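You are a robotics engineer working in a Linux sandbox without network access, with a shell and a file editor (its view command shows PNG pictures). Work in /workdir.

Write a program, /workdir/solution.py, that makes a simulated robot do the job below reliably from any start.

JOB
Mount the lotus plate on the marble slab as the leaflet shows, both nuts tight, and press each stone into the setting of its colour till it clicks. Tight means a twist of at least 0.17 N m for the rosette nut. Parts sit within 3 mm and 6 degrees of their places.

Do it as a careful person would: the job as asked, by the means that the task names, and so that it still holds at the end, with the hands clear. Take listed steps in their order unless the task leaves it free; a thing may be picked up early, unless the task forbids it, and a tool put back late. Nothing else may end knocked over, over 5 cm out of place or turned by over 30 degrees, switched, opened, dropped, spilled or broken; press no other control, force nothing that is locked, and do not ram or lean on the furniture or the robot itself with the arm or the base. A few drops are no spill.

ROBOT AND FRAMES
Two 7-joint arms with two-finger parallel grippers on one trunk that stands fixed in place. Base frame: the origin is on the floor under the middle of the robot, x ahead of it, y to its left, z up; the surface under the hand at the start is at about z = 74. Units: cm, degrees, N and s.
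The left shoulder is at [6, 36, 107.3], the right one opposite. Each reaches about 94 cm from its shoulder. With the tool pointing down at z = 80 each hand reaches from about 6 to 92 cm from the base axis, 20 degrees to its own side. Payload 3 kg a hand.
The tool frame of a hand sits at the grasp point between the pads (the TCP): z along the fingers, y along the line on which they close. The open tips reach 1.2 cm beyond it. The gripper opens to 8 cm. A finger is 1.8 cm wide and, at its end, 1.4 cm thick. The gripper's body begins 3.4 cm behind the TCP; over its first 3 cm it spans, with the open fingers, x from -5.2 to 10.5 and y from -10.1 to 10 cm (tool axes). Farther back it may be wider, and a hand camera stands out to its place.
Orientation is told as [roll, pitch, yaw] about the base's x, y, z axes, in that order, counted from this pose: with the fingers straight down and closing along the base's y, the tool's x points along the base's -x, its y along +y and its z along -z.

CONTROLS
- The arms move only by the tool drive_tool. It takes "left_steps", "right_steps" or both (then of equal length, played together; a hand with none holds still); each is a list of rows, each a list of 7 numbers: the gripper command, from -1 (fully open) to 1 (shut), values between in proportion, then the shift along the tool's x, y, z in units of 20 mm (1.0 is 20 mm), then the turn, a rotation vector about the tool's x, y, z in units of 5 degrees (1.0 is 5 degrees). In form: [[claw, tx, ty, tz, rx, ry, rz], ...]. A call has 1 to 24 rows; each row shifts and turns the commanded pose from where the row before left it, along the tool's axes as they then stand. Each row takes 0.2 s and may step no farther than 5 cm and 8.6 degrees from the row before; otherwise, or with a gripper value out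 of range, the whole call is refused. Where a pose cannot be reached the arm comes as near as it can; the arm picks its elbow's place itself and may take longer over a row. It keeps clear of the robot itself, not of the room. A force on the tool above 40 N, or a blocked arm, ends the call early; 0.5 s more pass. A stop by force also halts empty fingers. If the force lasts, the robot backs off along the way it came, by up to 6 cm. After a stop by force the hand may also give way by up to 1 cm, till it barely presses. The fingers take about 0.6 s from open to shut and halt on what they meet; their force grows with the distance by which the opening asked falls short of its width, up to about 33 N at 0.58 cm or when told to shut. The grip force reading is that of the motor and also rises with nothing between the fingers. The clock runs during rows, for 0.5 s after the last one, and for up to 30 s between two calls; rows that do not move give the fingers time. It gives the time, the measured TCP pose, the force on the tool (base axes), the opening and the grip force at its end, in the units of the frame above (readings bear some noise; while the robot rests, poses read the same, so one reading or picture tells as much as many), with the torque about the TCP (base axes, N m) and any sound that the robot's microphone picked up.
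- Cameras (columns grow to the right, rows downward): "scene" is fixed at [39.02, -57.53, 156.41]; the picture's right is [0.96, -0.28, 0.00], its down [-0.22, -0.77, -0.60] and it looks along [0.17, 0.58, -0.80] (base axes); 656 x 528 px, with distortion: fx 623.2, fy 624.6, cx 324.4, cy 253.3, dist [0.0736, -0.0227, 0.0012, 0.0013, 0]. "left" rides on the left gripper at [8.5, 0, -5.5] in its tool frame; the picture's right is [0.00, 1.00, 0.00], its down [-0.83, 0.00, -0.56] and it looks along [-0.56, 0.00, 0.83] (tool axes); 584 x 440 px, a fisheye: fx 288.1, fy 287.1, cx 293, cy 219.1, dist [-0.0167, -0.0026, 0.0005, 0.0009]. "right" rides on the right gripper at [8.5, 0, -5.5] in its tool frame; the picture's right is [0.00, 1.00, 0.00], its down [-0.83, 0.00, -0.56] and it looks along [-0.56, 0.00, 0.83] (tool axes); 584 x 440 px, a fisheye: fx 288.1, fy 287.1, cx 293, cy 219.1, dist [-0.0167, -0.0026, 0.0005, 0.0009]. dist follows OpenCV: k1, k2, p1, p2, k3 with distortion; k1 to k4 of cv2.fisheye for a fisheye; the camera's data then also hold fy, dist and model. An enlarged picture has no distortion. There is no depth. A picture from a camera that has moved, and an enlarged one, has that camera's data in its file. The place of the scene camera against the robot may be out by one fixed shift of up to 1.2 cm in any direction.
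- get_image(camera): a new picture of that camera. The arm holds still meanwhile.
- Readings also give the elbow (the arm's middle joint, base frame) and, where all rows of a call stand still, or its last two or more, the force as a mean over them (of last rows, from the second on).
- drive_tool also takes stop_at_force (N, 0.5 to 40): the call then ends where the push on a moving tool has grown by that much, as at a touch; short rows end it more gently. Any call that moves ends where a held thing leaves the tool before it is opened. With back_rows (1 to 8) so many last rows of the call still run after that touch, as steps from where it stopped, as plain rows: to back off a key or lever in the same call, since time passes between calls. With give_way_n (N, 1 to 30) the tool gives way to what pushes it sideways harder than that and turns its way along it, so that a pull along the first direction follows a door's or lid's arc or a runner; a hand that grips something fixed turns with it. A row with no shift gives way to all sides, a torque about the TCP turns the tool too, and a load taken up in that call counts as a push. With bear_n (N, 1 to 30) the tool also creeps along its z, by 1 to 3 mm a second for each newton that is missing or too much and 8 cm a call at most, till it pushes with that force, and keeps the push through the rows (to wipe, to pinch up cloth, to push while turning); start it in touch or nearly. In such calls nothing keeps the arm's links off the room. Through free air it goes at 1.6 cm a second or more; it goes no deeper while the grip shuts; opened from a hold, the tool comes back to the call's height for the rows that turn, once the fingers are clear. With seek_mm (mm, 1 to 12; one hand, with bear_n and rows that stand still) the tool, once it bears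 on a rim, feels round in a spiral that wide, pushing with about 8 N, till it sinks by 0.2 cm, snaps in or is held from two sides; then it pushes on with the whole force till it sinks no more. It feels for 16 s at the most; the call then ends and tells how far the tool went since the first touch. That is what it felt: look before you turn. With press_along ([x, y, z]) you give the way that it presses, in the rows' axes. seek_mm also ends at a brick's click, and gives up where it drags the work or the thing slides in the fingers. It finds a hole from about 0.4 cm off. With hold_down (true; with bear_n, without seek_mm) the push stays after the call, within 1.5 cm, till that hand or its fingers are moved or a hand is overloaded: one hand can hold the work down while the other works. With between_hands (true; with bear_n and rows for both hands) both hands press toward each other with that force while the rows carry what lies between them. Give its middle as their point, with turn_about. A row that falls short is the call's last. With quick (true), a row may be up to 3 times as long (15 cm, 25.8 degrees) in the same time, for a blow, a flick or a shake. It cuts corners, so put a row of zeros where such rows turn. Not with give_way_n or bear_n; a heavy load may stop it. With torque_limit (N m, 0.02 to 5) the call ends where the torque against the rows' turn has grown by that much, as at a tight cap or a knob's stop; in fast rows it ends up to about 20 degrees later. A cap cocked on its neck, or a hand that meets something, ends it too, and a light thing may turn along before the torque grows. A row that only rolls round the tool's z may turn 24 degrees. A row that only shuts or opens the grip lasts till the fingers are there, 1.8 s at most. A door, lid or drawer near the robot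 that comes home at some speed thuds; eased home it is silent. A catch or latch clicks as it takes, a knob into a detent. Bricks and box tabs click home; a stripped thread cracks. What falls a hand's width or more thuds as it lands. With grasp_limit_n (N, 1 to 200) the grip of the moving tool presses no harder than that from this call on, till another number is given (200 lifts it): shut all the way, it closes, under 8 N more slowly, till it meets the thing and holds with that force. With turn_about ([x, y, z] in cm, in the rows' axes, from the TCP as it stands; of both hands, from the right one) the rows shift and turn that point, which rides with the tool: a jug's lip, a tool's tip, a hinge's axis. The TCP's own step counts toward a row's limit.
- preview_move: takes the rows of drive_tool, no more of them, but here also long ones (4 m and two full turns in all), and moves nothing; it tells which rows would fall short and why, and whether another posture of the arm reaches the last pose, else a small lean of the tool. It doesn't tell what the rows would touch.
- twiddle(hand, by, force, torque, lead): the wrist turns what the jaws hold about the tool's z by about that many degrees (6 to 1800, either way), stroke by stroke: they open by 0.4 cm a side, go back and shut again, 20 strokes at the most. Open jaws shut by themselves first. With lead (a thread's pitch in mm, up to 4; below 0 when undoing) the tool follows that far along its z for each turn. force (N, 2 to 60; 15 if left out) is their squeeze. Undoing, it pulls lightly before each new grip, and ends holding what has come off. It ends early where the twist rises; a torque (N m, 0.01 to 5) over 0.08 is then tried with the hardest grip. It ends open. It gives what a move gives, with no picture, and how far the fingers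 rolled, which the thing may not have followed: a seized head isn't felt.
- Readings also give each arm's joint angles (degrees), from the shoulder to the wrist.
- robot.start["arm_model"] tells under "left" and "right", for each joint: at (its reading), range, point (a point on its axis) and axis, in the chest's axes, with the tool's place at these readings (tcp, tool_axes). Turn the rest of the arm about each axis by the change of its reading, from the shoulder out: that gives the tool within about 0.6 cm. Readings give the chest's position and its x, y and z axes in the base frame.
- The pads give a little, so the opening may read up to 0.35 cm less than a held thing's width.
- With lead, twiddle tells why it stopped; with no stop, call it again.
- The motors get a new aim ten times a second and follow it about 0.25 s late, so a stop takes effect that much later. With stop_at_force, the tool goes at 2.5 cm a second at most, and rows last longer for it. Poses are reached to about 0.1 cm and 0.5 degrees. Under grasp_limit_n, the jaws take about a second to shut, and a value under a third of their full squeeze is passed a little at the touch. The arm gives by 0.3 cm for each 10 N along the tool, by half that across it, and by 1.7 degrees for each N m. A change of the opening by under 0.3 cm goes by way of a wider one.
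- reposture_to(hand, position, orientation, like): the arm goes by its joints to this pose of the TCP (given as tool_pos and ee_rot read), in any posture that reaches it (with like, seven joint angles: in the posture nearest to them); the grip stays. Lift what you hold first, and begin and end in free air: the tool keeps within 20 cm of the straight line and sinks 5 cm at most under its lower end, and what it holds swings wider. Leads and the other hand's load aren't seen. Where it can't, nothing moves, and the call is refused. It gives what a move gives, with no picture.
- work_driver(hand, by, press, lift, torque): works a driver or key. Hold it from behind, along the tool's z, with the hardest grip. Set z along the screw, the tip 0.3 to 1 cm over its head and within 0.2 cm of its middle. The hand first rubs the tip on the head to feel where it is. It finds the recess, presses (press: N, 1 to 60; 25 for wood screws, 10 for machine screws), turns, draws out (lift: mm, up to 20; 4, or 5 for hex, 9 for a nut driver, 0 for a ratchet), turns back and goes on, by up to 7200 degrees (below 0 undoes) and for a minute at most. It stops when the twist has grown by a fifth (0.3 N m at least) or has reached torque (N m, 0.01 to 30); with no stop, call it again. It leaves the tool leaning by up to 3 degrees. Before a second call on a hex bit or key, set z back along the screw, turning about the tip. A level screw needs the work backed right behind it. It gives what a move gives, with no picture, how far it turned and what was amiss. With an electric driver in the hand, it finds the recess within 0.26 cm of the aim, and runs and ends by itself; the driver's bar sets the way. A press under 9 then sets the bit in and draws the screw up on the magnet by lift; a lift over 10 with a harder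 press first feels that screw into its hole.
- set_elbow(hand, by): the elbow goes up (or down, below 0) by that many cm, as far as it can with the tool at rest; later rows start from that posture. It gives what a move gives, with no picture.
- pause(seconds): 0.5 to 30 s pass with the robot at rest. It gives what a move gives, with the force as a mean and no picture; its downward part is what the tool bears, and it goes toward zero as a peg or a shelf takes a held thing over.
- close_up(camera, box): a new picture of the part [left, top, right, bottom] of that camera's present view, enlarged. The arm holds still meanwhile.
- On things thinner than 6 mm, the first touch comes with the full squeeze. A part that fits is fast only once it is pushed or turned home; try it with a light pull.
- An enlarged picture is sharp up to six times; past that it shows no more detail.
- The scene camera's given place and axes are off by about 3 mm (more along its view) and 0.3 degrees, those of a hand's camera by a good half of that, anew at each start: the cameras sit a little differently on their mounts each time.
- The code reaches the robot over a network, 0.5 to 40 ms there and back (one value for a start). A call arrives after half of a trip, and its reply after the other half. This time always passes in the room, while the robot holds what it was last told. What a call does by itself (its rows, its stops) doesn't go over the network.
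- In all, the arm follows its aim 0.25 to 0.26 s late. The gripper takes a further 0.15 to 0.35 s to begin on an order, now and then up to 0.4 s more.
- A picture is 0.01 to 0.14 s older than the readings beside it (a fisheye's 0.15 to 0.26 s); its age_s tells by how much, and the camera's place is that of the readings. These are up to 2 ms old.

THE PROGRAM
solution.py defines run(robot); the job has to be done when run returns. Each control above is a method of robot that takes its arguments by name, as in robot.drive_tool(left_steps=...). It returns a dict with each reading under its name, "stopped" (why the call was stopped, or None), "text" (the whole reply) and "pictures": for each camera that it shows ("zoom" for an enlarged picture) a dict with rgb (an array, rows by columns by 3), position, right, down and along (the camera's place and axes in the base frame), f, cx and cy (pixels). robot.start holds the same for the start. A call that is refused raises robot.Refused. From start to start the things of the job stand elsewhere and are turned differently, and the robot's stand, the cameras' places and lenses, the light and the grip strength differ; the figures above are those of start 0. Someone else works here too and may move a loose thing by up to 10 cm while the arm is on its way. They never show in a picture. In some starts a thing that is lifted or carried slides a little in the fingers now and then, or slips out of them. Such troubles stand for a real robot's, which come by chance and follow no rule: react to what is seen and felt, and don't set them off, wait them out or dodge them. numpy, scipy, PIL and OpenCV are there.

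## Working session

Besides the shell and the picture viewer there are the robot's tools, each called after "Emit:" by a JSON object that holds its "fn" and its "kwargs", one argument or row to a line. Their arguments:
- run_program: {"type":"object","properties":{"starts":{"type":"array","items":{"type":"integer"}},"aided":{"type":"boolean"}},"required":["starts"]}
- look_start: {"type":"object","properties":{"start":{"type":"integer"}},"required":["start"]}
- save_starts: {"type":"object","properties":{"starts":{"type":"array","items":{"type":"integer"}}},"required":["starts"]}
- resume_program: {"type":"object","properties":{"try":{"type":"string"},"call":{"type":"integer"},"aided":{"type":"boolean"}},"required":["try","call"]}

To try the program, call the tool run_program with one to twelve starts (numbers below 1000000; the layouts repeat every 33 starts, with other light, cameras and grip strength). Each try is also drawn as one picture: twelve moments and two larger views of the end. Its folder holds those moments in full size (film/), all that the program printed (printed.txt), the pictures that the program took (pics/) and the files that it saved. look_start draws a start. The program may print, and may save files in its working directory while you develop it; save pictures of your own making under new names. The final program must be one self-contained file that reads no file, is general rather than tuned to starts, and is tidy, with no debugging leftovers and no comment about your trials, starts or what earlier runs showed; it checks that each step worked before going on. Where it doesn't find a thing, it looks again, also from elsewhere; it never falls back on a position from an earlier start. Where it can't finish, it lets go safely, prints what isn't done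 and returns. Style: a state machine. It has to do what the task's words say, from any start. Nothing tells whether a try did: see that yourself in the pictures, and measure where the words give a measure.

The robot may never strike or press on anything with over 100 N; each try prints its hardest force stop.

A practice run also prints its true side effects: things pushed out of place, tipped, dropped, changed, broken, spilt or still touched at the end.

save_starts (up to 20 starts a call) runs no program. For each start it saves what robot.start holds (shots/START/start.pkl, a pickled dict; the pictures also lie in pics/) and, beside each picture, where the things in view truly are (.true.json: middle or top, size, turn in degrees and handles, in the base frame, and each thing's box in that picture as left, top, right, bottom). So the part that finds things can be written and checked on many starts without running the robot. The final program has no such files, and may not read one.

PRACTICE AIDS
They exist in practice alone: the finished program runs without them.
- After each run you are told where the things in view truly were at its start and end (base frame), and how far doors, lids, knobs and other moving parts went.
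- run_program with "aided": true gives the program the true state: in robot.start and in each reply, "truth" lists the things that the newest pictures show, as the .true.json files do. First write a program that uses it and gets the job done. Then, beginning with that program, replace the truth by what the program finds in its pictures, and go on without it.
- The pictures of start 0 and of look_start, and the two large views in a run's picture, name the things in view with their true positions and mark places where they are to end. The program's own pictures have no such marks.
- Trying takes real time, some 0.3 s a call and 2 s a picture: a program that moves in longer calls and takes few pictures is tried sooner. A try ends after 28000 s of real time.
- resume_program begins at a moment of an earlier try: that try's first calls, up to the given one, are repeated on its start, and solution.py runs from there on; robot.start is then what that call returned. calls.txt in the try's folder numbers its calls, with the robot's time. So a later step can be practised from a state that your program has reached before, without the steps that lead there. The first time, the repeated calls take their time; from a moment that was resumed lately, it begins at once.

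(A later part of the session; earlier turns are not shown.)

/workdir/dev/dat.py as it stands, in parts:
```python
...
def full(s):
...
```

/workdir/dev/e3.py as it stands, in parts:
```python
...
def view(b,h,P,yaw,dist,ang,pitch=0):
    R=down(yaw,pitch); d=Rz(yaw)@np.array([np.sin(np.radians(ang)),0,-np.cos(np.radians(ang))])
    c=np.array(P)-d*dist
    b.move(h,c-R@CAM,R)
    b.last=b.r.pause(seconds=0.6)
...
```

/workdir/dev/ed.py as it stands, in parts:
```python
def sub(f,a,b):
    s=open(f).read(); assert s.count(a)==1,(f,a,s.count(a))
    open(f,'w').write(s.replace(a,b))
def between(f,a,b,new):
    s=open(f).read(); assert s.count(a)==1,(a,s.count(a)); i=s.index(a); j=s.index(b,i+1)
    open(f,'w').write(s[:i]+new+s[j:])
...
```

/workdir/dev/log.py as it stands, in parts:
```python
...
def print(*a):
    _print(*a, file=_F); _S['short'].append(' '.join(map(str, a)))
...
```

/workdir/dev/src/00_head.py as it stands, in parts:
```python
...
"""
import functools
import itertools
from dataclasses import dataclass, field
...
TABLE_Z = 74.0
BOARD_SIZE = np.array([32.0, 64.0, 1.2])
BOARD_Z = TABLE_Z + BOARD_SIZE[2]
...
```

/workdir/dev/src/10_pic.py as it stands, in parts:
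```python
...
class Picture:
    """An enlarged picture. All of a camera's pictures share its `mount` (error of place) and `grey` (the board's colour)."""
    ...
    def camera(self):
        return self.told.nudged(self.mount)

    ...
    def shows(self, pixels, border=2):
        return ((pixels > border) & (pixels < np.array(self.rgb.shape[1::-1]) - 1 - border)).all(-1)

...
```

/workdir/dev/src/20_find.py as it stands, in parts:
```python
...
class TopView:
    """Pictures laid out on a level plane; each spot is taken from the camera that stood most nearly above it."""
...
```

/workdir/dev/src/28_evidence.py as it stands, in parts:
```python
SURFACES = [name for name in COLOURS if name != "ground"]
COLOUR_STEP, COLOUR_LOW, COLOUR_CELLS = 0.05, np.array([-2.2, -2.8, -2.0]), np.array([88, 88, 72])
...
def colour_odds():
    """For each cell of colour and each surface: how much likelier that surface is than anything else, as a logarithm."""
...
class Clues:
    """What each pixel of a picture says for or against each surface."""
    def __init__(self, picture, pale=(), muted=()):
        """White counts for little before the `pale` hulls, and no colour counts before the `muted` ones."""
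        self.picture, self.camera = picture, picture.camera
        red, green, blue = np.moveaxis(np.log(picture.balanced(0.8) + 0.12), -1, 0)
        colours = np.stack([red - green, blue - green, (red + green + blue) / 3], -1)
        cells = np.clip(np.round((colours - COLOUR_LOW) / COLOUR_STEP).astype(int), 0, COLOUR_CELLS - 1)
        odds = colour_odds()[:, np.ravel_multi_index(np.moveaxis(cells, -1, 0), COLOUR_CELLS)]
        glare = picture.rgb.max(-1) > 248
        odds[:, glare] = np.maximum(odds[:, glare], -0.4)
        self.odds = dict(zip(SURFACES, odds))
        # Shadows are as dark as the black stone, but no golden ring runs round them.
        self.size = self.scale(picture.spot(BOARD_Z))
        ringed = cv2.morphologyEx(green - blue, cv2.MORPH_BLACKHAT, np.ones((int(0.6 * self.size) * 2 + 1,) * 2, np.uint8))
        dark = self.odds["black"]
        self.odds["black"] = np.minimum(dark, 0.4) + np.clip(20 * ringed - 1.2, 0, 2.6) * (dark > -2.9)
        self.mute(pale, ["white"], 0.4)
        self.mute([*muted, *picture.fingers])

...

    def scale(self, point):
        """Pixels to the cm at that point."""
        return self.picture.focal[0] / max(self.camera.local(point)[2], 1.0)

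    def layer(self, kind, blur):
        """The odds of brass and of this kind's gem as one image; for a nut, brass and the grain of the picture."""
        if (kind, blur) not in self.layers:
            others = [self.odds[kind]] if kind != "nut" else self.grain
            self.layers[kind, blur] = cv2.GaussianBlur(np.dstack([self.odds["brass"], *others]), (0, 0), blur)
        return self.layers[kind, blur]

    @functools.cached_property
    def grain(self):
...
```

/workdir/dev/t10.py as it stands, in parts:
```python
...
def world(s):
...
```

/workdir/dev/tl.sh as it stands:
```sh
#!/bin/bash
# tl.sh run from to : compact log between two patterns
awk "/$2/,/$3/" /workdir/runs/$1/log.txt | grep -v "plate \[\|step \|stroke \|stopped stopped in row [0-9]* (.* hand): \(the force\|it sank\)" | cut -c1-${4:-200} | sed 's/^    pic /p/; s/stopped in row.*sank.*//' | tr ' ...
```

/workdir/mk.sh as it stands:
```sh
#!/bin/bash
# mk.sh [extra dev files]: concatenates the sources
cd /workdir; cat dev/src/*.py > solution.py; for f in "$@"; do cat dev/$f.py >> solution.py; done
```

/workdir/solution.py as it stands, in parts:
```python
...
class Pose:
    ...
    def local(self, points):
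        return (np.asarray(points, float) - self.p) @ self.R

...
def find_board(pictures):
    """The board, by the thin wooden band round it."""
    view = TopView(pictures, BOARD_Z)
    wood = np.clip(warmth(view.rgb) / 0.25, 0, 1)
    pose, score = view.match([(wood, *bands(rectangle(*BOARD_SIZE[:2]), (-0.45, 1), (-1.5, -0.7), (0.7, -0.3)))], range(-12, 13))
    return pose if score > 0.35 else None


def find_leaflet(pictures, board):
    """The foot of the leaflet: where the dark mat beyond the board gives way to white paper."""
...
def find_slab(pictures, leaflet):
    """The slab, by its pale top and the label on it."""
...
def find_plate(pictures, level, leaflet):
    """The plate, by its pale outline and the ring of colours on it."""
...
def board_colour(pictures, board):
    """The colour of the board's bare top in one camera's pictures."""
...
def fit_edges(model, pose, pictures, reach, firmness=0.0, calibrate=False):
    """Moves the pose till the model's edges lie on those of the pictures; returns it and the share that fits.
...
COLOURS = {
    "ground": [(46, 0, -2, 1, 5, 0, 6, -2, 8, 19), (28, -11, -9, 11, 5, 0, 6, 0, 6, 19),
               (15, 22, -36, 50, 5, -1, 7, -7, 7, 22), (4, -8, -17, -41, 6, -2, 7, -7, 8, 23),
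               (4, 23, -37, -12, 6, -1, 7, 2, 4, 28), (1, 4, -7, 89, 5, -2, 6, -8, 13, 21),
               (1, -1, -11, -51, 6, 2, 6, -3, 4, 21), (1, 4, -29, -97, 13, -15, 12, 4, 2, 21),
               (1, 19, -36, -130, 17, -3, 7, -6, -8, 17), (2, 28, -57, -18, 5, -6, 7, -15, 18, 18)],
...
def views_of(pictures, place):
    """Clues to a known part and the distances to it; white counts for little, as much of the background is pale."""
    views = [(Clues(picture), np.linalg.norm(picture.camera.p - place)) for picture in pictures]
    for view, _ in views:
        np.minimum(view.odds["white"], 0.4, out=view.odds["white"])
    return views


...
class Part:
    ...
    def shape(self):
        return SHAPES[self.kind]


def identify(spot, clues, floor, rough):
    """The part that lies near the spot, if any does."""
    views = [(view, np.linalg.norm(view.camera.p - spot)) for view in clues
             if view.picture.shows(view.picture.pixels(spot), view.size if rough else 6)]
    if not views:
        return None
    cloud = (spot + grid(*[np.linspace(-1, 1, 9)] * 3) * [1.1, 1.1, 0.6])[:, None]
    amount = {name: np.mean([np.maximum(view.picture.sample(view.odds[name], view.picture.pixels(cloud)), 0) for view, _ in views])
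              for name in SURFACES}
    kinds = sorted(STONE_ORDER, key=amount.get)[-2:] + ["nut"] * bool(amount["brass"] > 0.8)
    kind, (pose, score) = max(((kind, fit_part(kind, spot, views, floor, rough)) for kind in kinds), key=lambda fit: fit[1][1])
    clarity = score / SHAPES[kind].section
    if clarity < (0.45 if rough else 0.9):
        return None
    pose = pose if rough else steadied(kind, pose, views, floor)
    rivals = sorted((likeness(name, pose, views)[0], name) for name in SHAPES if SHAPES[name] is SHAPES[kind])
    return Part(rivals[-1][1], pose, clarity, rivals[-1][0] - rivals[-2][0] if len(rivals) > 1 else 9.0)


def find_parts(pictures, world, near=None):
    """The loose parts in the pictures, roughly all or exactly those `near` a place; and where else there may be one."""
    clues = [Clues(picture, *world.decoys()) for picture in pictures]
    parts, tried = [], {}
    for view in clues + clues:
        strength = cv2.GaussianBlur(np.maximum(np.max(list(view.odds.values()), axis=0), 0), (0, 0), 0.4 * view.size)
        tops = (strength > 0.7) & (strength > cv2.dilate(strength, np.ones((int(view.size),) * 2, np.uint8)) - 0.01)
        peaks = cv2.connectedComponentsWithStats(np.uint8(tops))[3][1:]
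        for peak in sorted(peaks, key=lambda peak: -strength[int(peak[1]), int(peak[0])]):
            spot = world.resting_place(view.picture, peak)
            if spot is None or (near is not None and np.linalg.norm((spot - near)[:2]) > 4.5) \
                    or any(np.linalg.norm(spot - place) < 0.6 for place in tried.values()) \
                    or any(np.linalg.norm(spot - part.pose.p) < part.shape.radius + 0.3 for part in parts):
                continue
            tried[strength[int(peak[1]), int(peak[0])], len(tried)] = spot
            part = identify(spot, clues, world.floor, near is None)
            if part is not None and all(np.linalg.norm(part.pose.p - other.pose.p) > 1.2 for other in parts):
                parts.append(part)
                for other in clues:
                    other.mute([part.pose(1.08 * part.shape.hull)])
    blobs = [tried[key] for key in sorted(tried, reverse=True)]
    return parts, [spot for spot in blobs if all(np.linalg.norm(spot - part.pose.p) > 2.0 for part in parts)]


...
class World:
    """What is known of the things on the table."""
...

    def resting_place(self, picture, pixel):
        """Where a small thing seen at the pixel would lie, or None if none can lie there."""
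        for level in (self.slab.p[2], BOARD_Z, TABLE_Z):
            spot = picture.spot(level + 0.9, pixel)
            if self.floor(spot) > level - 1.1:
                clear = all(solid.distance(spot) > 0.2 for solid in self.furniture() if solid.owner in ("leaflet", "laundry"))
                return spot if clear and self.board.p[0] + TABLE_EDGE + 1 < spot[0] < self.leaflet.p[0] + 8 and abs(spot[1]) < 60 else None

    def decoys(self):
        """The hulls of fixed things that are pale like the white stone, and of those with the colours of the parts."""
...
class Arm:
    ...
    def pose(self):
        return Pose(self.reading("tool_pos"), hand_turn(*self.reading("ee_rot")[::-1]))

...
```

```bash
cd /workdir && cat dev/src/10_pic.py; for r in 34 40 43 81 83 51; do ls -la runs/029_start$r 2>/dev/null | head; done; python - <<'E'
from PIL import Image
import glob
for f in sorted(glob.glob('runs/029_start36/pics/*.png'))[:40:4]: print(f, Image.open(f).size)
E
```

```text
# ---------------------------------------------------------------------------------------------- pictures

def camera_pose(data):
    return Pose(data["position"], np.column_stack([data["right"], data["down"], data["along"]]))


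class Picture:
    """An enlarged picture. All of a camera's pictures share its `mount` (error of place) and `grey` (the board's colour)."""

    def __init__(self, data, mount, grey, fingers=()):
        self.rgb = np.asarray(data["rgb"])
        self.told = camera_pose(data)
        self.focal = np.array([data["f"], data.get("fy", data["f"])])
        self.centre = np.array([data["cx"], data["cy"]])
        self.mount, self.grey, self.fingers = mount, grey, fingers

    @property
    def camera(self):
        return self.told.nudged(self.mount)

    def pixels(self, points, camera=None):
        q = (camera or self.camera).local(points)
        return self.centre + self.focal * q[..., :2] / np.maximum(q[..., 2:], 0.1)

    def shows(self, pixels, border=2):
        return ((pixels > border) & (pixels < np.array(self.rgb.shape[1::-1]) - 1 - border)).all(-1)

    def sample(self, image, pixels):
        pixels = pixels.astype(np.float32)
        return cv2.remap(image, pixels[..., 0], pixels[..., 1], cv2.INTER_LINEAR, borderMode=cv2.BORDER_REPLICATE)

    def spot(self, level, pixel=None):
        """The point at that height which is seen at the pixel, or else in the middle of the picture."""
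        pixel = np.array(self.rgb.shape[1::-1]) / 2 if pixel is None else pixel
        ray = self.camera.R @ np.r_[(pixel - self.centre) / self.focal, 1]
        return self.camera.p + ray * (level - self.camera.p[2]) / ray[2]

    def covered(self, hulls):
        """The pixels that show any of these convex hulls of points."""
        mask, camera = np.zeros(self.rgb.shape[:2], np.uint8), self.camera
        for points in hulls:
            if camera.local(points)[:, 2].min() > 0.5:
                cv2.fillConvexPoly(mask, cv2.convexHull(np.round(self.pixels(points, camera)).astype(np.int32)), 1)
        return mask > 0

    def balanced(self, blur):
        """The picture, smoothed, in units of the board's colour."""
        return cv2.GaussianBlur(np.float32(self.rgb / self.grey), (0, 0), blur)

total 124
drwxr-xr-x  4 agent agent   4096 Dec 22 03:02 .
drwxr-xr-x 80 agent agent   4096 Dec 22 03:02 ..
drwxr-xr-x  2 agent agent   4096 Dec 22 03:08 .link
-rw-r--r--  1 agent agent    478 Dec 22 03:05 log.txt
drwxr-xr-x  2 agent agent   4096 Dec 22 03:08 pics
-rw-r--r--  1 agent agent      0 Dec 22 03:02 printed.txt
-rw-r--r--  1 agent agent 102456 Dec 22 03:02 solution.py
total 124
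drwxr-xr-x  4 agent agent   4096 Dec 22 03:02 .
drwxr-xr-x 80 agent agent   4096 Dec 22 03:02 ..
drwxr-xr-x  2 agent agent   4096 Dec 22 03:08 .link
-rw-r--r--  1 agent agent    478 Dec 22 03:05 log.txt
drwxr-xr-x  2 agent agent   4096 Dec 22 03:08 pics
-rw-r--r--  1 agent agent      0 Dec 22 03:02 printed.txt
-rw-r--r--  1 agent agent 102456 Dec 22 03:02 solution.py
total 124
drwxr-xr-x  4 agent agent   4096 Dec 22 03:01 .
drwxr-xr-x 80 agent agent   4096 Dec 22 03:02 ..
drwxr-xr-x  2 agent agent   4096 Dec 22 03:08 .link
-rw-r--r--  1 agent agent    478 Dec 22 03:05 log.txt
drwxr-xr-x  2 agent agent   4096 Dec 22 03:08 pics
-rw-r--r--  1 agent agent      0 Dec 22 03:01 printed.txt
-rw-r--r--  1 agent agent 102456 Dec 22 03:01 solution.py
total 124
drwxr-xr-x  4 agent agent   4096 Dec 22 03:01 .
drwxr-xr-x 80 agent agent   4096 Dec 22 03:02 ..
drwxr-xr-x  2 agent agent   4096 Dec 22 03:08 .link
-rw-r--r--  1 agent agent    478 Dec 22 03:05 log.txt
drwxr-xr-x  2 agent agent   4096 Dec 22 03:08 pics
-rw-r--r--  1 agent agent      0 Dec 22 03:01 printed.txt
-rw-r--r--  1 agent agent 102456 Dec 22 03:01 solution.py
total 124
drwxr-xr-x  4 agent agent   4096 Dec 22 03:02 .
drwxr-xr-x 80 agent agent   4096 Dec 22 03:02 ..
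drwxr-xr-x  2 agent agent   4096 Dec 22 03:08 .link
-rw-r--r--  1 agent agent    478 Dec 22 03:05 log.txt
drwxr-xr-x  2 agent agent   4096 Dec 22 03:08 pics
-rw-r--r--  1 agent agent      0 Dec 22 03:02 printed.txt
-rw-r--r--  1 agent agent 102456 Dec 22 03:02 solution.py
total 124
drwxr-xr-x  4 agent agent   4096 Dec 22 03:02 .
drwxr-xr-x 80 agent agent   4096 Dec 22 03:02 ..
drwxr-xr-x  2 agent agent   4096 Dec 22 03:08 .link
-rw-r--r--  1 agent agent    478 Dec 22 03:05 log.txt
drwxr-xr-x  2 agent agent   4096 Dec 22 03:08 pics
-rw-r--r--  1 agent agent      0 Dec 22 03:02 printed.txt
-rw-r--r--  1 agent agent 102456 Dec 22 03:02 solution.py
runs/029_start36/pics/000_left.png (584, 440)
runs/029_start36/pics/008_zoom.png (584, 584)
runs/029_start36/pics/016_zoom.png (584, 584)
runs/029_start36/pics/020_zoom.png (584, 584)
runs/029_start36/pics/027_zoom.png (584, 584)
runs/029_start36/pics/038_zoom.png (584, 584)
runs/029_start36/pics/046_zoom.png (584, 584)
runs/029_start36/pics/054_zoom.png (584, 584)
runs/029_start36/pics/058_zoom.png (584, 584)
runs/029_start36/pics/079_zoom.png (584, 584)
```

```bash
cd /workdir/dev && cat ed.py && cat src/20_find.py && grep -n "Clues\|\.mute\|\.scale(" src/*.py && cat t17.py | head -50
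```

```text
def sub(f,a,b):
    s=open(f).read(); assert s.count(a)==1,(f,a,s.count(a))
    open(f,'w').write(s.replace(a,b))
def between(f,a,b,new):
    s=open(f).read(); assert s.count(a)==1,(a,s.count(a)); i=s.index(a); j=s.index(b,i+1)
    open(f,'w').write(s[:i]+new+s[j:])
J='/workdir/dev/src/70_job.py'; W='/workdir/dev/src/40_world.py'; A='/workdir/dev/src/50_arm.py'; P='/workdir/dev/src/60_plan.py'; H='/workdir/dev/src/30_shape.py'

# ---------------------------------------------------------------------------------------------- the large things

class TopView:
    """Pictures laid out on a level plane; each spot is taken from the camera that stood most nearly above it."""

    def __init__(self, pictures, level, step=0.2):
        cameras = np.array([picture.camera.p for picture in pictures])
        aims = np.array([picture.spot(level) for picture in pictures])
        self.step, self.level = step, level
        self.corner = aims[:, :2].min(0) - 24
        self.x, self.y = np.meshgrid(*(np.arange(low, high + 24, step) for low, high in zip(self.corner, aims.max(0))),
                                     indexing="ij")
        points = np.stack([self.x, self.y, np.full_like(self.x, level)], -1)
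        self.rgb = np.zeros(points.shape, np.float32)
        nearest = np.full(self.x.shape, np.inf)
        for picture, camera in zip(pictures, cameras):
            pixels = picture.pixels(points)
            distance = np.where(picture.shows(pixels), np.linalg.norm(points - camera, axis=-1), np.inf)
            self.rgb[distance < nearest] = picture.sample(picture.balanced(1.0), pixels)[distance < nearest]
            nearest = np.minimum(nearest, distance)
        self.seen = np.isfinite(nearest)

    def match(self, layers, yaws):
        """The level pose that best fits layers of (map, points on the thing, their weights), and its score."""
        half = int(max(np.linalg.norm(points, axis=1).max() for _, points, _ in layers) / self.step) + 2
        best = None, -np.inf
        for yaw in yaws:
            score = 0
            for image, points, weights in layers:
                kernel = np.zeros((2 * half + 1,) * 2, np.float32)
                cells = np.round(points @ turn(yaw)[:2, :2].T / self.step).astype(int) + half
                np.add.at(kernel, tuple(cells.T), weights)
                score = score + cv2.filter2D(np.float32(image * self.seen), -1, kernel, borderType=cv2.BORDER_CONSTANT)
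            cell = np.unravel_index(score.argmax(), score.shape)
            if score[cell] > best[1]:
                best = Pose([self.x[cell], self.y[cell], self.level], turn(yaw)), score[cell]
        return best


def rectangle(width, height, spacing=0.5):
    """Points on the outline of a rectangle about the origin, and their outward normals."""
    points, normals = [], []
    for normal, depth, length in (((1, 0), width, height), ((-1, 0), width, height), ((0, 1), height, width), ((0, -1), height, width)):
        along = np.linspace(-1, 1, max(int(length / spacing), 2))[:, None] * (length / 2 - 0.3)
        points.append(np.multiply(normal, depth / 2) + along * normal[::-1])
        normals.append(np.tile(normal, (len(along), 1)))
    return np.vstack(points), np.vstack(normals).astype(float)


def circle(centre, radius, count):
    normals = np.column_stack([f(np.arange(count) * 2 * np.pi / count) for f in (np.cos, np.sin)])
    return centre + radius * normals, normals


def bands(outline, *offsets_and_weights):
    """Template points at some offsets from an outline."""
    points, normals = outline
    return (np.vstack([points + offset * normals for offset, _ in offsets_and_weights]),
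            np.repeat([weight / len(points) for _, weight in offsets_and_weights], len(points)))


def warmth(rgb):
    return (rgb[..., 0] - rgb[..., 2]) / (rgb[..., 0] + rgb[..., 2] + 0.1)


def find_board(pictures):
    """The board, by the thin wooden band round it."""
    view = TopView(pictures, BOARD_Z)
    wood = np.clip(warmth(view.rgb) / 0.25, 0, 1)
    pose, score = view.match([(wood, *bands(rectangle(*BOARD_SIZE[:2]), (-0.45, 1), (-1.5, -0.7), (0.7, -0.3)))], range(-12, 13))
    return pose if score > 0.35 else None


def find_leaflet(pictures, board):
    """The foot of the leaflet: where the dark mat beyond the board gives way to white paper."""
    view = TopView(pictures, TABLE_Z, 0.1)
    beyond = board.local(np.stack([view.x, view.y, view.x], -1))[..., 0] - BOARD_SIZE[0] / 2
    pale = ndimage.gaussian_filter(np.log(view.rgb[..., 0] + 0.05) - 2 * np.maximum(warmth(view.rgb) - 0.25, 0), 1)
    rise = np.clip(np.roll(pale, -2, 0) - np.roll(pale, 2, 0), 0, 1) * (beyond > 1.0) * ndimage.binary_erosion(view.seen, iterations=5)
    line = np.column_stack([np.zeros(85), np.linspace(-21, 21, 85)])
    pose, score = view.match([(rise, line, np.full(85, 1 / 85))], np.arange(-10, 10.1, 0.5))
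    return pose if score > 0.35 else None


def find_slab(pictures, leaflet):
    """The slab, by its pale top and the label on it."""
    view = TopView(pictures, BOARD_Z + SLAB_SIZE[2], 0.25)
    pale = np.clip((view.rgb.min(-1) - 1.0) / 0.4, 0, 1) * (view.x < leaflet.p[0])
    outline = bands(rectangle(*SLAB_SIZE[:2]), (-4.0, 0.3), (-0.6, 0.7), (0.6, -0.7))
    pose, score = view.match([(pale, *outline)], range(0, 180, 3))
    label = bands(rectangle(*LABEL_SIZE), (-0.3, 1))[0] + [0, LABEL_Y]

    def brass_on_label(slab):
        return np.mean(warmth(view.rgb)[tuple(((slab(np.c_[label, 0 * label[:, 0]])[:, :2] - view.corner) / view.step).round().astype(int).T)])

    return max((pose, pose @ Pose(R=turn(180))), key=brass_on_label) if score > 0.4 else None


def find_plate(pictures, level, leaflet):
    """The plate, by its pale outline and the ring of colours on it."""
    view = TopView(pictures, level + SETTING_FLOOR)
    red, green, blue = np.moveaxis(np.log(view.rgb + 0.12), -1, 0)
    hue = np.stack([red - green, blue - green]) * (leaflet.local(np.dstack([view.x, view.y, view.x]))[..., 0] < 0)
    hue /= np.linalg.norm(hue, axis=0) + 0.2
    names = [name for name in SETTINGS if name not in ("black", "white")]
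    spots = np.vstack([circle(SETTINGS[name], 0.4, 6)[0] for name in names])
    hues = np.repeat([unit(np.array(COLOURS[name][0][1:3], float)) for name in names], 6, axis=0) / len(spots)
    pale = np.clip(green / 0.4, 0, 1)
    layers = [(hue[0], spots, hues[:, 0]), (hue[1], spots, hues[:, 1]),
              (pale, *bands(circle((0, 0), DISC_RADIUS, 40), (-0.6, 0.15), (0.7, -0.15))),
              (pale, *bands(rectangle(2 * EAR_END, 2 * EAR_HALF_WIDTH), (-0.5, 0.2), (0.5, -0.2)))]
    pose, score = view.match(layers, range(0, 360, 5))
    return pose.shifted(-SETTING_FLOOR * UP) if score > 0.33 else None


def board_colour(pictures, board):
    """The colour of the board's bare top in one camera's pictures."""
    points = board(grid(np.linspace(-14, 14, 29), np.linspace(-30, 30, 61), [0]))[:, None]
    colours = np.vstack([picture.sample(picture.rgb, picture.pixels(points))[picture.shows(picture.pixels(points))]
                         for picture in pictures]).astype(float)
    brightness = colours.mean(1)
    typical = np.percentile(brightness, 35)
    return np.median(colours[(brightness > 0.8 * typical) & (brightness < 1.25 * typical)], axis=0)

src/28_evidence.py:20:class Clues:
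src/28_evidence.py:34:        self.size = self.scale(picture.spot(BOARD_Z))
src/28_evidence.py:38:        self.mute(pale, ["white"], 0.4)
src/28_evidence.py:39:        self.mute([*muted, *picture.fingers])
src/30_shape.py:80:    """Clues to a known part and the distances to it; white counts for little, as much of the background is pale."""
src/30_shape.py:81:    views = [(Clues(picture), np.linalg.norm(picture.camera.p - place)) for picture in pictures]
src/30_shape.py:175:    clues = [Clues(picture, *world.decoys()) for picture in pictures]
src/30_shape.py:192:                    other.mute([part.pose(1.08 * part.shape.hull)])
from t13 import *
d=full(62); W=S.World(d['board'],d['leaflet'],d['slab'],d['plate']); c=np.array([45.2,-16.7,74.8]); print(d['grey'])
P=[p for p in pics(d,'survey') if p.shows(p.pixels(c),6)]+[P for k,t,P in d['parts'] if k=='orange'][0]
ims=[]
for p in P:
    v=S.Clues(p,*W.decoys()); px=p.pixels(c+[0,0,.7]); r=int(v.scale(c)*1.6); x,y=px.round().astype(int); sl=np.s_[y-r:y+r,x-r:x+r]
    g=lambda a:np.dstack([np.uint8(np.clip(a[sl]*42+128,0,255))]*3)
    ims+=[cv2.resize(i,(160,160)) for i in (B(p.rgb[sl]),g(v.odds['orange']),g(v.odds['brass']))]
    R,G,Bl=np.log(p.balanced(0.8)[y,x]+0.12); print(p.rgb[y,x],np.round([R-G,Bl-G,(R+G+Bl)/3],2))
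print([(p.kind,round(p.clarity,2),round(p.lead,2)) for p in S.find_parts(P[2:],W,c)])
mont(ims,6,'/workdir/view/a.png')
```

```bash
cd /workdir/dev && cp ../solution.py old_solution.py && python - <<'E'
from ed import *
PIC='/workdir/dev/src/10_pic.py'; EV='/workdir/dev/src/28_evidence.py'
sub('/workdir/dev/src/00_head.py','import functools\n','import copy\nimport functools\n')
sub(PIC,'''    def covered(self, hulls):''','''    def scale(self, point):
        """Pixels to the cm at that point."""
        return self.focal[0] / max(self.camera.local(point)[2], 1.0)

    def around(self, point, radius):
        """The piece of the picture that shows a ball about the point."""
        low, high = np.maximum(self.pixels(point) + np.array([[-radius], [radius]]) * self.scale(point), 0).astype(int)
        piece = copy.copy(self)
        piece.rgb, piece.centre = self.rgb[low[1]:high[1], low[0]:high[0]], self.centre - low
        return piece

    def covered(self, hulls):''')
between(EV,'''        self.odds = dict(zip(SURFACES, odds))''','''    def layer(self''','''        self.odds, self.layers = dict(zip(SURFACES, odds)), {}
        # Shadows are as dark as the black stone, but no golden ring runs round them.
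        self.size = picture.scale(picture.spot(BOARD_Z))
        ringed = cv2.morphologyEx(green - blue, cv2.MORPH_BLACKHAT, np.ones((int(0.6 * self.size) * 2 + 1,) * 2, np.uint8))
        dark = self.odds["black"]
        self.odds["black"] = np.minimum(dark, 0.4) + np.clip(20 * ringed - 1.2, 0, 2.6) * (dark > -2.9)
        self.limit(["white"], picture.covered(pale), 0.4)
        self.limit(SURFACES, picture.covered([*muted, *picture.fingers]), 0.0)

    def limit(self, surfaces, where, most):
        for name in surfaces:
            self.odds[name][where] = np.minimum(self.odds[name][where], most)

    def peaks(self):
        """How strongly, and at which pixels, something has the colour of a part; the strongest first."""
        strength = cv2.GaussianBlur(functools.reduce(np.maximum, self.odds.values(), 0), (0, 0), 0.4 * self.size)
        tops = (strength > 0.7) & (strength > cv2.dilate(strength, np.ones((int(self.size),) * 2, np.uint8)) - 0.01)
        pixels = cv2.connectedComponentsWithStats(np.uint8(tops))[3][1:]
        return sorted(((strength[int(v), int(u)], (u, v)) for u, v in pixels), reverse=True)

''')
sub(H,'''        np.minimum(view.odds["white"], 0.4, out=view.odds["white"])
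''','''        view.limit(["white"], ..., 0.4)
''')
between(H,'def identify(spot','    if not views:','''def identify(spot, pictures, decoys, floor, rough):
    """The part that lies near the spot, if any does."""
    views = [(Clues(picture.around(spot, 4.0), *decoys), np.linalg.norm(picture.camera.p - spot)) for picture in pictures
             if picture.shows(picture.pixels(spot), picture.scale(spot) if rough else 6)]
''')
between(H,'    clues = [Clues(picture, *world','    blobs = [tried','''    pale, muted = world.decoys()
    parts, tried = [], []
    for picture in pictures + pictures:
        for strength, pixel in Clues(picture, pale, muted).peaks():
            spot = world.resting_place(picture, np.array(pixel))
            if spot is None or (near is not None and np.linalg.norm((spot - near)[:2]) > 4.5) \\
                    or any(np.linalg.norm(spot - place) < 0.6 for _, place in tried) \\
                    or any(np.linalg.norm(spot - part.pose.p) < part.shape.radius + 0.3 for part in parts):
                continue
            tried.append((strength, spot))
            part = identify(spot, pictures, (pale, muted), world.floor, near is None)
            if part is not None and all(np.linalg.norm(part.pose.p - other.pose.p) > 1.2 for other in parts):
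                parts.append(part)
                muted.append(part.pose(1.08 * part.shape.hull))
''')
sub(H,'''    blobs = [tried[key] for key in sorted(tried, reverse=True)]
''','''    blobs = [spot for strength, spot in sorted(tried, key=lambda blob: world.on_frame(blob[1]) * 3 - blob[0])]
''')
sub(W,'''    def resting_place(self''','''    def on_frame(self, point):
        """Whether the point is over the board's wooden band, which has nearly the colour of brass."""
        return abs((np.abs(self.board.local(point)[:2]) - BOARD_SIZE[:2] / 2).max()) < 1.5

    def resting_place(self''')
E
cd .. && ./mk.sh && cat > dev/t18.py <<'E'
import sys,glob,json,re,time,resource,importlib.util,cv2,numpy as np
def load(f):
    sp=importlib.util.spec_from_file_location('S',f); S=importlib.util.module_from_spec(sp); sys.modules['S']=S; sp.loader.exec_module(S); return S
S=load(sys.argv[1]); rss=lambda:resource.getrusage(0).ru_maxrss>>10
print('import',rss())
for run in sys.argv[2:]:
    d='/workdir/runs/'+run
    files=sorted(glob.glob(d+'/pics/*_zoom.png'),key=lambda f:int(f.split('/')[-1].split('_')[0]))[:30]
    line=[l for l in open(d+'/log.txt') if l.startswith('    slab')][0]
    mounts=[np.array(eval(m)) for m in re.findall(r'array\((\[.*?\])\)',line)]; grey=[np.full(3,85.),np.full(3,85.)]
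    P=[]
    for k,f in enumerate(files):
        j=json.load(open(f[:-3]+'json')); j['rgb']=cv2.imread(f)[:,:,::-1].copy(); P.append(S.Picture(j,mounts[k>=15],grey[k>=15]))
    wide=P[::5]; tiles=[p for k,p in enumerate(P) if k%5]; W=S.World()
    b=S.find_board(wide)
    for g in grey: g[:]=S.board_colour([p for p in wide if p.grey is g],b)
    W.board=S.fit_edges(S.BOARD_EDGES,b,wide,0.5,S.LEVEL)[0]; r=[rss()]; W.leaflet=S.find_leaflet(wide,W.board); r.append(rss())
    W.slab=S.fit_edges(S.SLAB_EDGES,S.find_slab(wide,W.leaflet),wide,0.9,(0,0,10,1,1,0))[0]; W.plate=S.find_plate(wide,S.BOARD_Z,W.leaflet); r.append(rss())
    S.colour_odds(); r.append(rss()); t=time.process_time()
    parts,blobs=S.find_parts(tiles,W); r.append(rss())
    print(run,r,round(time.process_time()-t),' '.join(f"{p.kind[:3]}{p.clarity:.1f}" for p in sorted(parts,key=lambda p:p.kind)),len(blobs))
E
R="028_start107 028_start37 028_start42 028_start50 028_start62 029_start36 029_start52"; python dev/t18.py solution.py $R & python dev/t18.py dev/old_solution.py $R > /tmp/old.txt; wait; cat /tmp/old.txt
```

```text
import 91
028_start107 [157, 248, 248, 275, 275] 18 bla0.8 bla1.4 blu1.7 gre3.0 nut2.8 nut3.2 ora2.7 pin2.3 pur1.8 red2.2 tea1.8 whi2.7 yel3.0 22
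028_start37 [275, 278, 278, 278, 278] 20 bla0.7 bla1.6 blu2.1 gre2.6 nut2.8 nut2.7 ora2.8 pin3.3 pur1.9 red2.3 tea2.0 whi2.4 yel3.2 19
028_start42 [278, 284, 284, 284, 284] 17 bla1.4 bla1.3 bla0.5 bla0.5 blu2.0 gre3.1 nut2.9 nut2.8 ora2.6 pin2.2 pur2.1 red1.7 tea1.9 whi2.2 yel2.9 12
028_start50 [284, 284, 284, 284, 284] 19 bla1.2 bla1.3 blu1.8 gre2.5 nut3.0 nut3.1 ora2.6 pin1.8 pur2.1 red2.1 tea3.5 whi2.5 yel3.0 37
028_start62 [284, 285, 285, 285, 285] 23 bla0.7 bla1.7 blu2.0 gre2.7 nut2.9 nut2.5 ora1.3 pin1.8 pur2.2 red2.1 tea1.7 whi2.2 yel2.8 34
029_start36 [285, 291, 291, 291, 291] 17 bla1.9 blu1.8 gre2.7 nut2.6 nut2.7 ora2.6 pin1.9 pur1.8 red2.6 tea1.8 whi2.6 yel2.9 13
029_start52 [291, 291, 291, 291, 291] 15 bla1.7 blu1.7 gre2.7 nut2.8 nut2.7 ora2.3 pin1.9 pur2.2 red2.2 tea1.9 whi2.4 yel3.5 10
import 91
028_start107 [157, 249, 249, 274, 688] 18 bla0.8 bla1.4 blu1.7 gre3.0 nut2.8 nut3.2 ora2.7 pin2.3 pur1.8 red2.2 tea1.8 whi2.7 yel3.0 22
028_start37 [688, 688, 688, 688, 693] 22 bla0.7 bla0.7 bla1.6 blu2.1 gre2.6 nut2.8 nut2.7 ora2.8 pin3.3 pur1.9 red2.3 tea2.0 whi2.4 yel3.2 18
028_start42 [693, 693, 693, 693, 719] 20 bla1.5 bla1.5 bla0.5 bla0.5 blu2.0 gre3.1 nut2.9 nut2.8 ora2.6 pin2.2 pur2.1 red1.7 tea1.9 whi2.2 yel2.9 12
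028_start50 [719, 719, 719, 719, 719] 21 bla1.2 bla1.3 blu1.8 gre2.5 nut3.0 nut3.1 ora2.6 pin1.8 pur2.1 red2.1 tea3.5 whi2.5 yel3.0 37
028_start62 [719, 719, 719, 719, 719] 25 bla0.7 bla1.8 blu2.0 gre2.7 nut2.9 nut2.5 ora1.3 pin1.8 pur2.2 red2.1 tea1.7 whi2.2 yel2.8 34
029_start36 [719, 719, 719, 719, 719] 20 bla1.0 bla1.9 blu1.8 gre2.7 nut2.6 nut2.7 ora2.6 pin1.9 pur1.8 red2.6 tea1.8 whi2.6 yel2.9 11
029_start52 [719, 719, 719, 719, 719] 16 bla1.7 blu1.7 gre2.7 nut2.8 nut2.7 ora2.3 pin1.9 pur2.2 red2.2 tea1.9 whi2.4 yel3.5 10
```

```bash
cd /workdir && grep -n "stopped on its way\|slid in\|slipped\|no longer" runs/029_start52/log.txt | cut -c1-330; dev/tl.sh 029_start52 'locate_part ..nut' 'locate_part ..red' 160 3500; dev/tl.sh 029_start52 'stone slid' 'finish' 160 4000
```

```text
133:start_nut: the right hand was stopped on its way: stopped in row 9 (right hand): the held thing left the tool; the commanded pose is now the measured one
237:press_stone: the stone slid in the fingers
254:pick: it slipped as it was lifted
306:pick: it is no longer where it was
425:press_stone: the right hand was stopped on its way: stopped in row 10 (right hand): the held thing left the tool; the commanded pose is now the measured one
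>locate_part l t=277;p44;p45;>plan_pick l t=291; plan ('nut', [45.07, 16.89, 74.9], 0) start_nut left 2.0 [-90. 0. 0.] [0. 0. 0.86] 1.0 [('rosette nut', [45.1, 16.8, 74.9], 0)];>pick l t=291;p46;>start_nut l t=317;p47; hold nut [ 0. -0. 0.04] 2.67 3.26 3.25;p48; nut touch [0.04 0.01 0.44] [-0.1 0.4 0.1] 216;>tighten l t=483;A nut holds a twist of 0.34 N m.;>inspect_nut l t=558;p49;p50; nut seat [-0.03 -0.02 -0.01];>locate_part l t=576;p51;p52;>plan_pick l t=590; plan ('nut', [47.59, 11.05, 74.9], 0) start_nut right 2.3 [-0. -0. 0.] [0. 0. 0.86] 1.0 [('rosette nut', [47.6, 11.0, 74.9], 0)];>pick l t=590;p53;>start_nut r t=619; stopped stopped in row 9 (right hand): the held thing left the tool; the commanded pose is now the measured one;start_nut: the right hand was stopped on its way: stopped in row 9 (right hand): the held thing left the tool; the commanded pose is now the measured one;>recover r t=623;>locate_part r t=625;>search r t=625;p54;p55;p56;p57;p58;p59;p60;p61;p62;p63; parts [('green', 51.0, -4.0, 0, 2.6), ('orange', 55.0, -4.0, 2, 2.2), ('black', 79.0, 27.0, 17, 0.6), ('black', 76.0, 28.0, 18, 0.6), ('red', 81.0, -31.0, 2;>locate_part r t=644;p64;p65;>plan_pick l t=673; plan ('nut', [45.7, 7.86, 75.22], 90) set_down right 4.7 [148. -24. 0.] [-0.16 0. 0.91] 1.0 [('rosette nut', [45.7, 7.9, 75.2], 90)];>pick l t=673;p66;>set_down r t=709;p67; hold nut [0. 0. 0.] -3.46 3.13 3.09;>locate_part r t=724;p68;p69;>plan_pick l t=744; plan ('nut', [45.78, 8.04, 74.9], 0) start_nut right 2.3 [-0. 0. 0.] [0. 0. 0.86] 1.0 [('rosette nut', [45.8, 8.1, 74.9], 0)];>pick l t=744;p70;>start_nut r t=772;p71; hold nut [0. 0. 0.01] -0.4 3.3 3.3;p72; nut touch [0.02 0.03 0.5 ] [-0.1 0.2 0.5] 216;>tighten r t=924;A nut holds a twist of 0.26 N m.;>inspect_nut r t=1004;p73;p74; nut seat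 [ 0.05 -0.02 0. ];>locate_part r t=1022;

press_stone: the stone slid in the fingers;>recover r t=1066;>press_stone r t=1066;p79; hold red [-0. -0. -0.] -0.21 3.19 3.19;p80; heard drive_tool snap; push red [0.03 0.02 0.02] [-2.2 0.6 -1.6] 1;>locate_part r t=1091;p81;p82;>plan_pick r t=1104; plan ('teal', [53.63, -17.71, 76.04], 0) press_stone right 2.7 [90. 0. -0.] [0. 0. 1.15] 1.0 [('teal stone', [53.6, -17.7, 76.0], 0)];>pick r t=1104;p83;pick: it slipped as it was lifted;>recover r t=1130;>locate_part r t=1132;>search r t=1132;p84;p85;p86;p87;p88;p89;p90;p91;p92;p93; parts [('green', 51.0, -4.0, 0, 2.6), ('orange', 55.0, -4.0, 2, 2.2), ('black', 79.0, 27.0, 17, 0.6), ('black', 76.0, 28.0, 18, 0.6), ('pink', 84.0, -20.0, ;>locate_part r t=1150;p94;p95;>plan_pick r t=1178; plan ('teal', [53.72, -17.67, 76.04], 0) press_stone right 2.7 [90. 0. -0.] [0. 0. 1.15] 1.0 [('teal stone', [53.7, -17.6, 76.0], 0)];>pick r t=1178;p96;>press_stone r t=1203;p97; hold teal [0. 0. 0.2] 2.16 2.61 1.98;p98; heard drive_tool snap; push teal [-0. 0.05 -0.15] [-0.1 1.2 -0.1] 2;>locate_part r t=1229;p99;p100;>plan_pick r t=1242; plan ('black', [46.23, -20.91, 74.83], 0) press_stone right 2.8 [50. 0. 0.] [0. 0. 1.15] 1.0 [('black stone', [46.2, -20.9, 74.8], 0)];>pick r t=1242;p101;>press_stone r t=1264;p102; hold black [0. 0. 0.04] 1.22 2.24 2.18;p103; heard drive_tool snap; push black [-0.02 0.04 -0. ] [-0.2 1. -1.8] 3;>locate_part r t=1284;p104;p105;>plan_pick r t=1298; plan ('white', [55.02, -23.51, 76.04], 0) press_stone right 2.8 [40. 0. -0.] [0. 0. 1.15] 1.0 [('white stone', [55.0, -23.5, 76.0], 0)];>pick r t=1298;p106;pick: it is no longer where it was;>recover r t=1310;>locate_part r t=1310;p107;p108;>locate_part r t=1324;>search r t=1324;p109;p110;p111;p112;p113;p114;p115;p116;p117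;p118; parts [('green', 51.0, -4.0, 0, 2.6), ('orange', 55.0, -4.0, 2, 2.2), ('black', 79.0, 27.0, 17, 0.6), ('black', 76.0, 28.0, 18, 0.6), ('pink', 84.0, -20.0, ;>locate_part r t=1342;p119;p120;>plan_pick r t=1367; plan ('white', [55.43, -17.9, 76.04], 0) press_stone right 2.8 [40. 0. 0.] [0. 0. 1.15] 1.0 [('white stone', [55.4, -17.9, 76.0], 0)];>pick r t=1367;p121;>press_stone r t=1391;p122; hold white [0. 0. 0.06] 1.7 1.24 1.19;p123; push white [-0.02 0.01 -0.27] [-1.5 -0.4 0.7] 3; heard drive_tool snap; seek white [0.01 0.07 0.03] [-0.2 0.5 0.1] 4;>locate_part r t=1417;p124;p125;>plan_pick r t=1431; plan ('yellow', [46.0, -9.22, 74.83], 0) press_stone right 2.8 [50. 0. -0.] [0. 0. 1.15] 1.0 [('yellow stone', [46.0, -9.2, 74.8], 0)];>pick r t=1431;p126;>press_stone r t=1454;p127; hold yellow [ 0. -0. 0.29] 1.66 2.32 1.76;p128; heard drive_tool snap; push yellow [ 0.01 0.03 -0.23] [-0.2 -0.1 0.5] 5;>locate_part r t=1480;p129;p130;>plan_pick r t=1494; plan ('green', [51.1, -4.52, 76.04], 0) press_stone right 2.8 [50. 0. 0.] [0. 0. 1.15] 1.0 [('green stone', [51.1, -4.5, 76.0], 0)];>pick r t=1494;p131;>press_stone r t=1518;p132; hold green [0. 0. 0.11] 6.12 2.55 2.48;p133; heard drive_tool snap; push green [ 0.04 0.07 -0.03] [-0.4 -0.4 -0.9] 6;>locate_part r t=1544;p134;p135;>plan_pick r t=1562; plan ('pink', [83.93, -20.02, 74.83], 0) press_stone right 3.8 [ 1. -12. -0.] [0.76 0. 1.05] 1.0 [('pink stone', [83.9, -20.0, 74.8], 0)];>pick r t=1562;p136;>press_stone r t=1586;p137; hold pink [-0. -0. -0.] 1.2 3.17 3.13;p138; heard drive_tool snap; push pink [-0.01 0.06 -0. ] [ 0.2 0.4 -0.2] 7;>locate_part r t=1612;p139;p140;>plan_pick r t=1626; plan ('orange', [55.34, -4.11, 76.04], 0) press_stone right 3.1 [20. -0. 0.] [0. 0. 1.15] 1.0 [('orange stone', [55.3, -4.1, 76.0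], 0)];>pick r t=1626;p141;>press_stone r t=1656;p142; hold orange [-0. -0. 0.03] 2.74 2.42 2.4;p143; heard drive_tool snap; push orange [-0.01 0.09 0.01] [-0.6 -0.2 -0.7] 8;>locate_part r t=1680;p144;p145;>plan_pick r t=1694; plan ('purple', [60.32, -28.11, 76.04], 0) press_stone right 3.0 [50. 0. 0.] [0. 0. 1.15] 1.0 [('purple stone', [60.3, -28.1, 76.0], 0)];>pick r t=1694;p146;>press_stone r t=1717;p147; hold purple [0. 0. 0.1] 1.92 
```

```bash
cd /workdir/dev && python - <<'E'
from ed import *
sub('/workdir/dev/src/20_find.py','''    view = TopView(pictures, TABLE_Z, 0.1)''','''    view = TopView([picture for picture in pictures if picture.spot(TABLE_Z)[0] > board.p[0] - 12], TABLE_Z, 0.1)''')
sub('/workdir/dev/src/20_find.py','''        points = np.stack([self.x, self.y, np.full_like(self.x, level)], -1)
''','''        points = np.stack([self.x, self.y, np.full_like(self.x, level)], -1)
''')
E
cd ..; cat dev/src/05_geom.py | sed -n 1,75p
```

```text
# ---------------------------------------------------------------------------------------------- geometry

def unit(v):
    return v / np.maximum(np.linalg.norm(v, axis=-1, keepdims=True), 1e-9)


def wrap(angle):
    return (angle + 180.0) % 360.0 - 180.0


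def angle_between(a, b):
    return np.degrees(np.arccos(np.clip((unit(a) * unit(b)).sum(-1), -1, 1)))


def turn(yaw, pitch=0.0, roll=0.0):
    """Rotation matrices; the angles may be arrays."""
    angles = np.stack(np.broadcast_arrays(roll, pitch, yaw), -1).astype(float)
    return Rotation.from_euler("xyz", angles.reshape(-1, 3), degrees=True).as_matrix().reshape(angles.shape + (3,))


def swing(a, b):
    """The shortest rotation that takes direction a to direction b."""
    axis = np.cross(a, b)
    if np.linalg.norm(axis) < 1e-6:
        axis = np.cross(a, [0.6, 0.8, 0.0])
    return Rotation.from_rotvec(unit(axis) * angle_between(a, b), degrees=True).as_matrix()


FINGERS_DOWN = np.diag([-1.0, 1.0, -1.0])


def hand_turn(yaw, pitch=0.0, roll=0.0):
    """The tool's axes; a positive pitch raises the camera's side of the hand."""
    return turn(yaw, pitch, roll) @ FINGERS_DOWN


class Pose:
    """A place and a set of axes, or a stack of them."""

    def __init__(self, p=(0, 0, 0), R=np.eye(3)):
        p, R = np.array(p, float), np.array(R, float)
        stack = np.broadcast_shapes(p.shape[:-1], R.shape[:-2])
        self.p, self.R = (np.broadcast_to(p, stack + (3,)), np.broadcast_to(R, stack + (3, 3))) if stack else (p, R)

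    def __matmul__(self, other):
        return Pose(self.p + (self.R @ other.p[..., None])[..., 0], self.R @ other.R)

    def __getitem__(self, index):
        return Pose(self.p[index], self.R[index])

    def __call__(self, points):
        """Points of this frame, told in the outer frame."""
        points = np.asarray(points, float)
        return points @ self.R.swapaxes(-1, -2) + (self.p[:, None] if self.p.ndim > points.ndim - 1 > 0 else self.p)

    def local(self, points):
        return (np.asarray(points, float) - self.p) @ self.R

    def inverse(self):
        back = self.R.swapaxes(-1, -2)
        return Pose(-(back @ self.p[..., None])[..., 0], back)

    def flat(self):
        """A stack of one dimension."""
        return Pose(self.p.reshape(-1, 3), self.R.reshape(-1, 3, 3))

    def shifted(self, shift):
        return Pose(self.p + shift, self.R)

    def nudged(self, step):
        """Moved by a shift and a rotation vector along its own axes."""
        step = np.array(step, float)
        return self @ Pose(step[..., :3], Rotation.from_rotvec(step[..., 3:], degrees=True).as_matrix())
```

```bash
cd /workdir/dev && python - <<'E'
from ed import *
sub('/workdir/dev/src/20_find.py','''TopView([picture for picture in pictures if picture.spot(TABLE_Z)[0] > board.p[0] - 12], TABLE_Z, 0.1)''','''TopView(sorted(pictures, key=lambda picture: picture.spot(TABLE_Z)[0])[-3:], TABLE_Z, 0.1)''')
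sub('/workdir/dev/t18.py',"parts,blobs=S.find_parts(tiles,W); r.append(rss())","parts,blobs=[],[]; print(W.leaflet.p.round(2),round(W.leaflet.yaw,1))")
E
cd ..; ./mk.sh; R="028_start107 028_start37 028_start42 028_start50 028_start62 029_start36 029_start52 029_start46"; python dev/t18.py solution.py $R | tr '\n' ' ' & python dev/t18.py dev/old_solution.py $R | tr '\n' ' ' > /tmp/old.txt; wait; echo; cat /tmp/old.txt; ./mk.sh log
```

```text
import 91 [96.89 -3.11 74.  ] -1.0 028_start107 [157, 197, 197, 274] 0  0 [92.28 -6.4  74.  ] -0.5 028_start37 [274, 274, 274, 274] 0  0 [87.07 -7.32 74.  ] -0.0 028_start42 [274, 274, 274, 274] 0  0 [86.31  7.77 74.  ] 1.5 028_start50 [274, 274, 274, 274] 0  0 [85.9   1.85 74.  ] -1.0 028_start62 [274, 274, 274, 274] 0  0 [86.48 -4.89 74.  ] -0.0 029_start36 [274, 274, 274, 274] 0  0 [87.17 -1.5  74.  ] -0.0 029_start52 [274, 274, 274, 274] 0  0 [86.99  4.44 74.  ] 1.5 029_start46 [274, 274, 274, 274] 0  0 
import 91 [96.94 -3.11 74.  ] -1.5 028_start107 [157, 249, 249, 274] 0  0 [92.32 -6.5  74.  ] -0.5 028_start37 [274, 281, 281, 281] 0  0 [87.1  -7.29 74.  ] -0.0 028_start42 [281, 281, 281, 281] 0  0 [86.34  7.78 74.  ] 1.0 028_start50 [281, 281, 281, 281] 0  0 [85.95  1.85 74.  ] -1.0 028_start62 [281, 281, 281, 281] 0  0 [86.46 -4.89 74.  ] -0.0 029_start36 [281, 281, 281, 281] 0  0 [87.18 -1.4  74.  ] -0.0 029_start52 [281, 281, 281, 281] 0  0 [87.03  4.44 74.  ] 1.5 029_start46 [281, 281, 281, 281] 0  0 
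```

```bash
cd /workdir/dev && python - <<'E'
from ed import *
between('/workdir/dev/src/28_evidence.py','    colours = np.float32(np.indices','\n\nclass Clues','''    colours = np.indices(COLOUR_CELLS, np.float32).reshape(3, -1).T * COLOUR_STEP + np.float32(COLOUR_LOW)
    density = {name: 1e-5 for name in COLOURS}
    for name, clusters in COLOURS.items():
        for cluster in np.float32(clusters) / 100:
            spread = np.zeros((3, 3), np.float32)
            spread[np.tril_indices(3)] = cluster[4:]
            distance = (((colours - cluster[1:4]) @ np.linalg.inv(spread).T) ** 2).sum(-1)
            density[name] = density[name] + cluster[0] / np.linalg.det(spread) * (1 + distance / 8) ** -5.5
    anything = density["ground"] + 0.03 * sum(density[name] for name in SURFACES) + 0.01
    return np.array([np.clip(np.log(density.pop(name) / anything), -3, 3) for name in SURFACES], np.float32)
''')
E
cd ..; ./mk.sh; python dev/t18.py solution.py 029_start36 | tr '\n' ' '; python - <<'E'
import sys,importlib.util,numpy as np
def load(f):
    sp=importlib.util.spec_from_file_location('S',f); S=importlib.util.module_from_spec(sp); sys.modules['S']=S; sp.loader.exec_module(S); return S
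a=load('/workdir/solution.py').colour_odds(); b=load('/workdir/dev/old_solution.py').colour_odds(); print(a.dtype,np.abs(a-b).max())
E
./mk.sh log
```

```text
import 92 [86.48 -4.89 74.  ] -0.0 029_start36 [157, 198, 198, 202] 0  0 float32 1.2755394e-05
```

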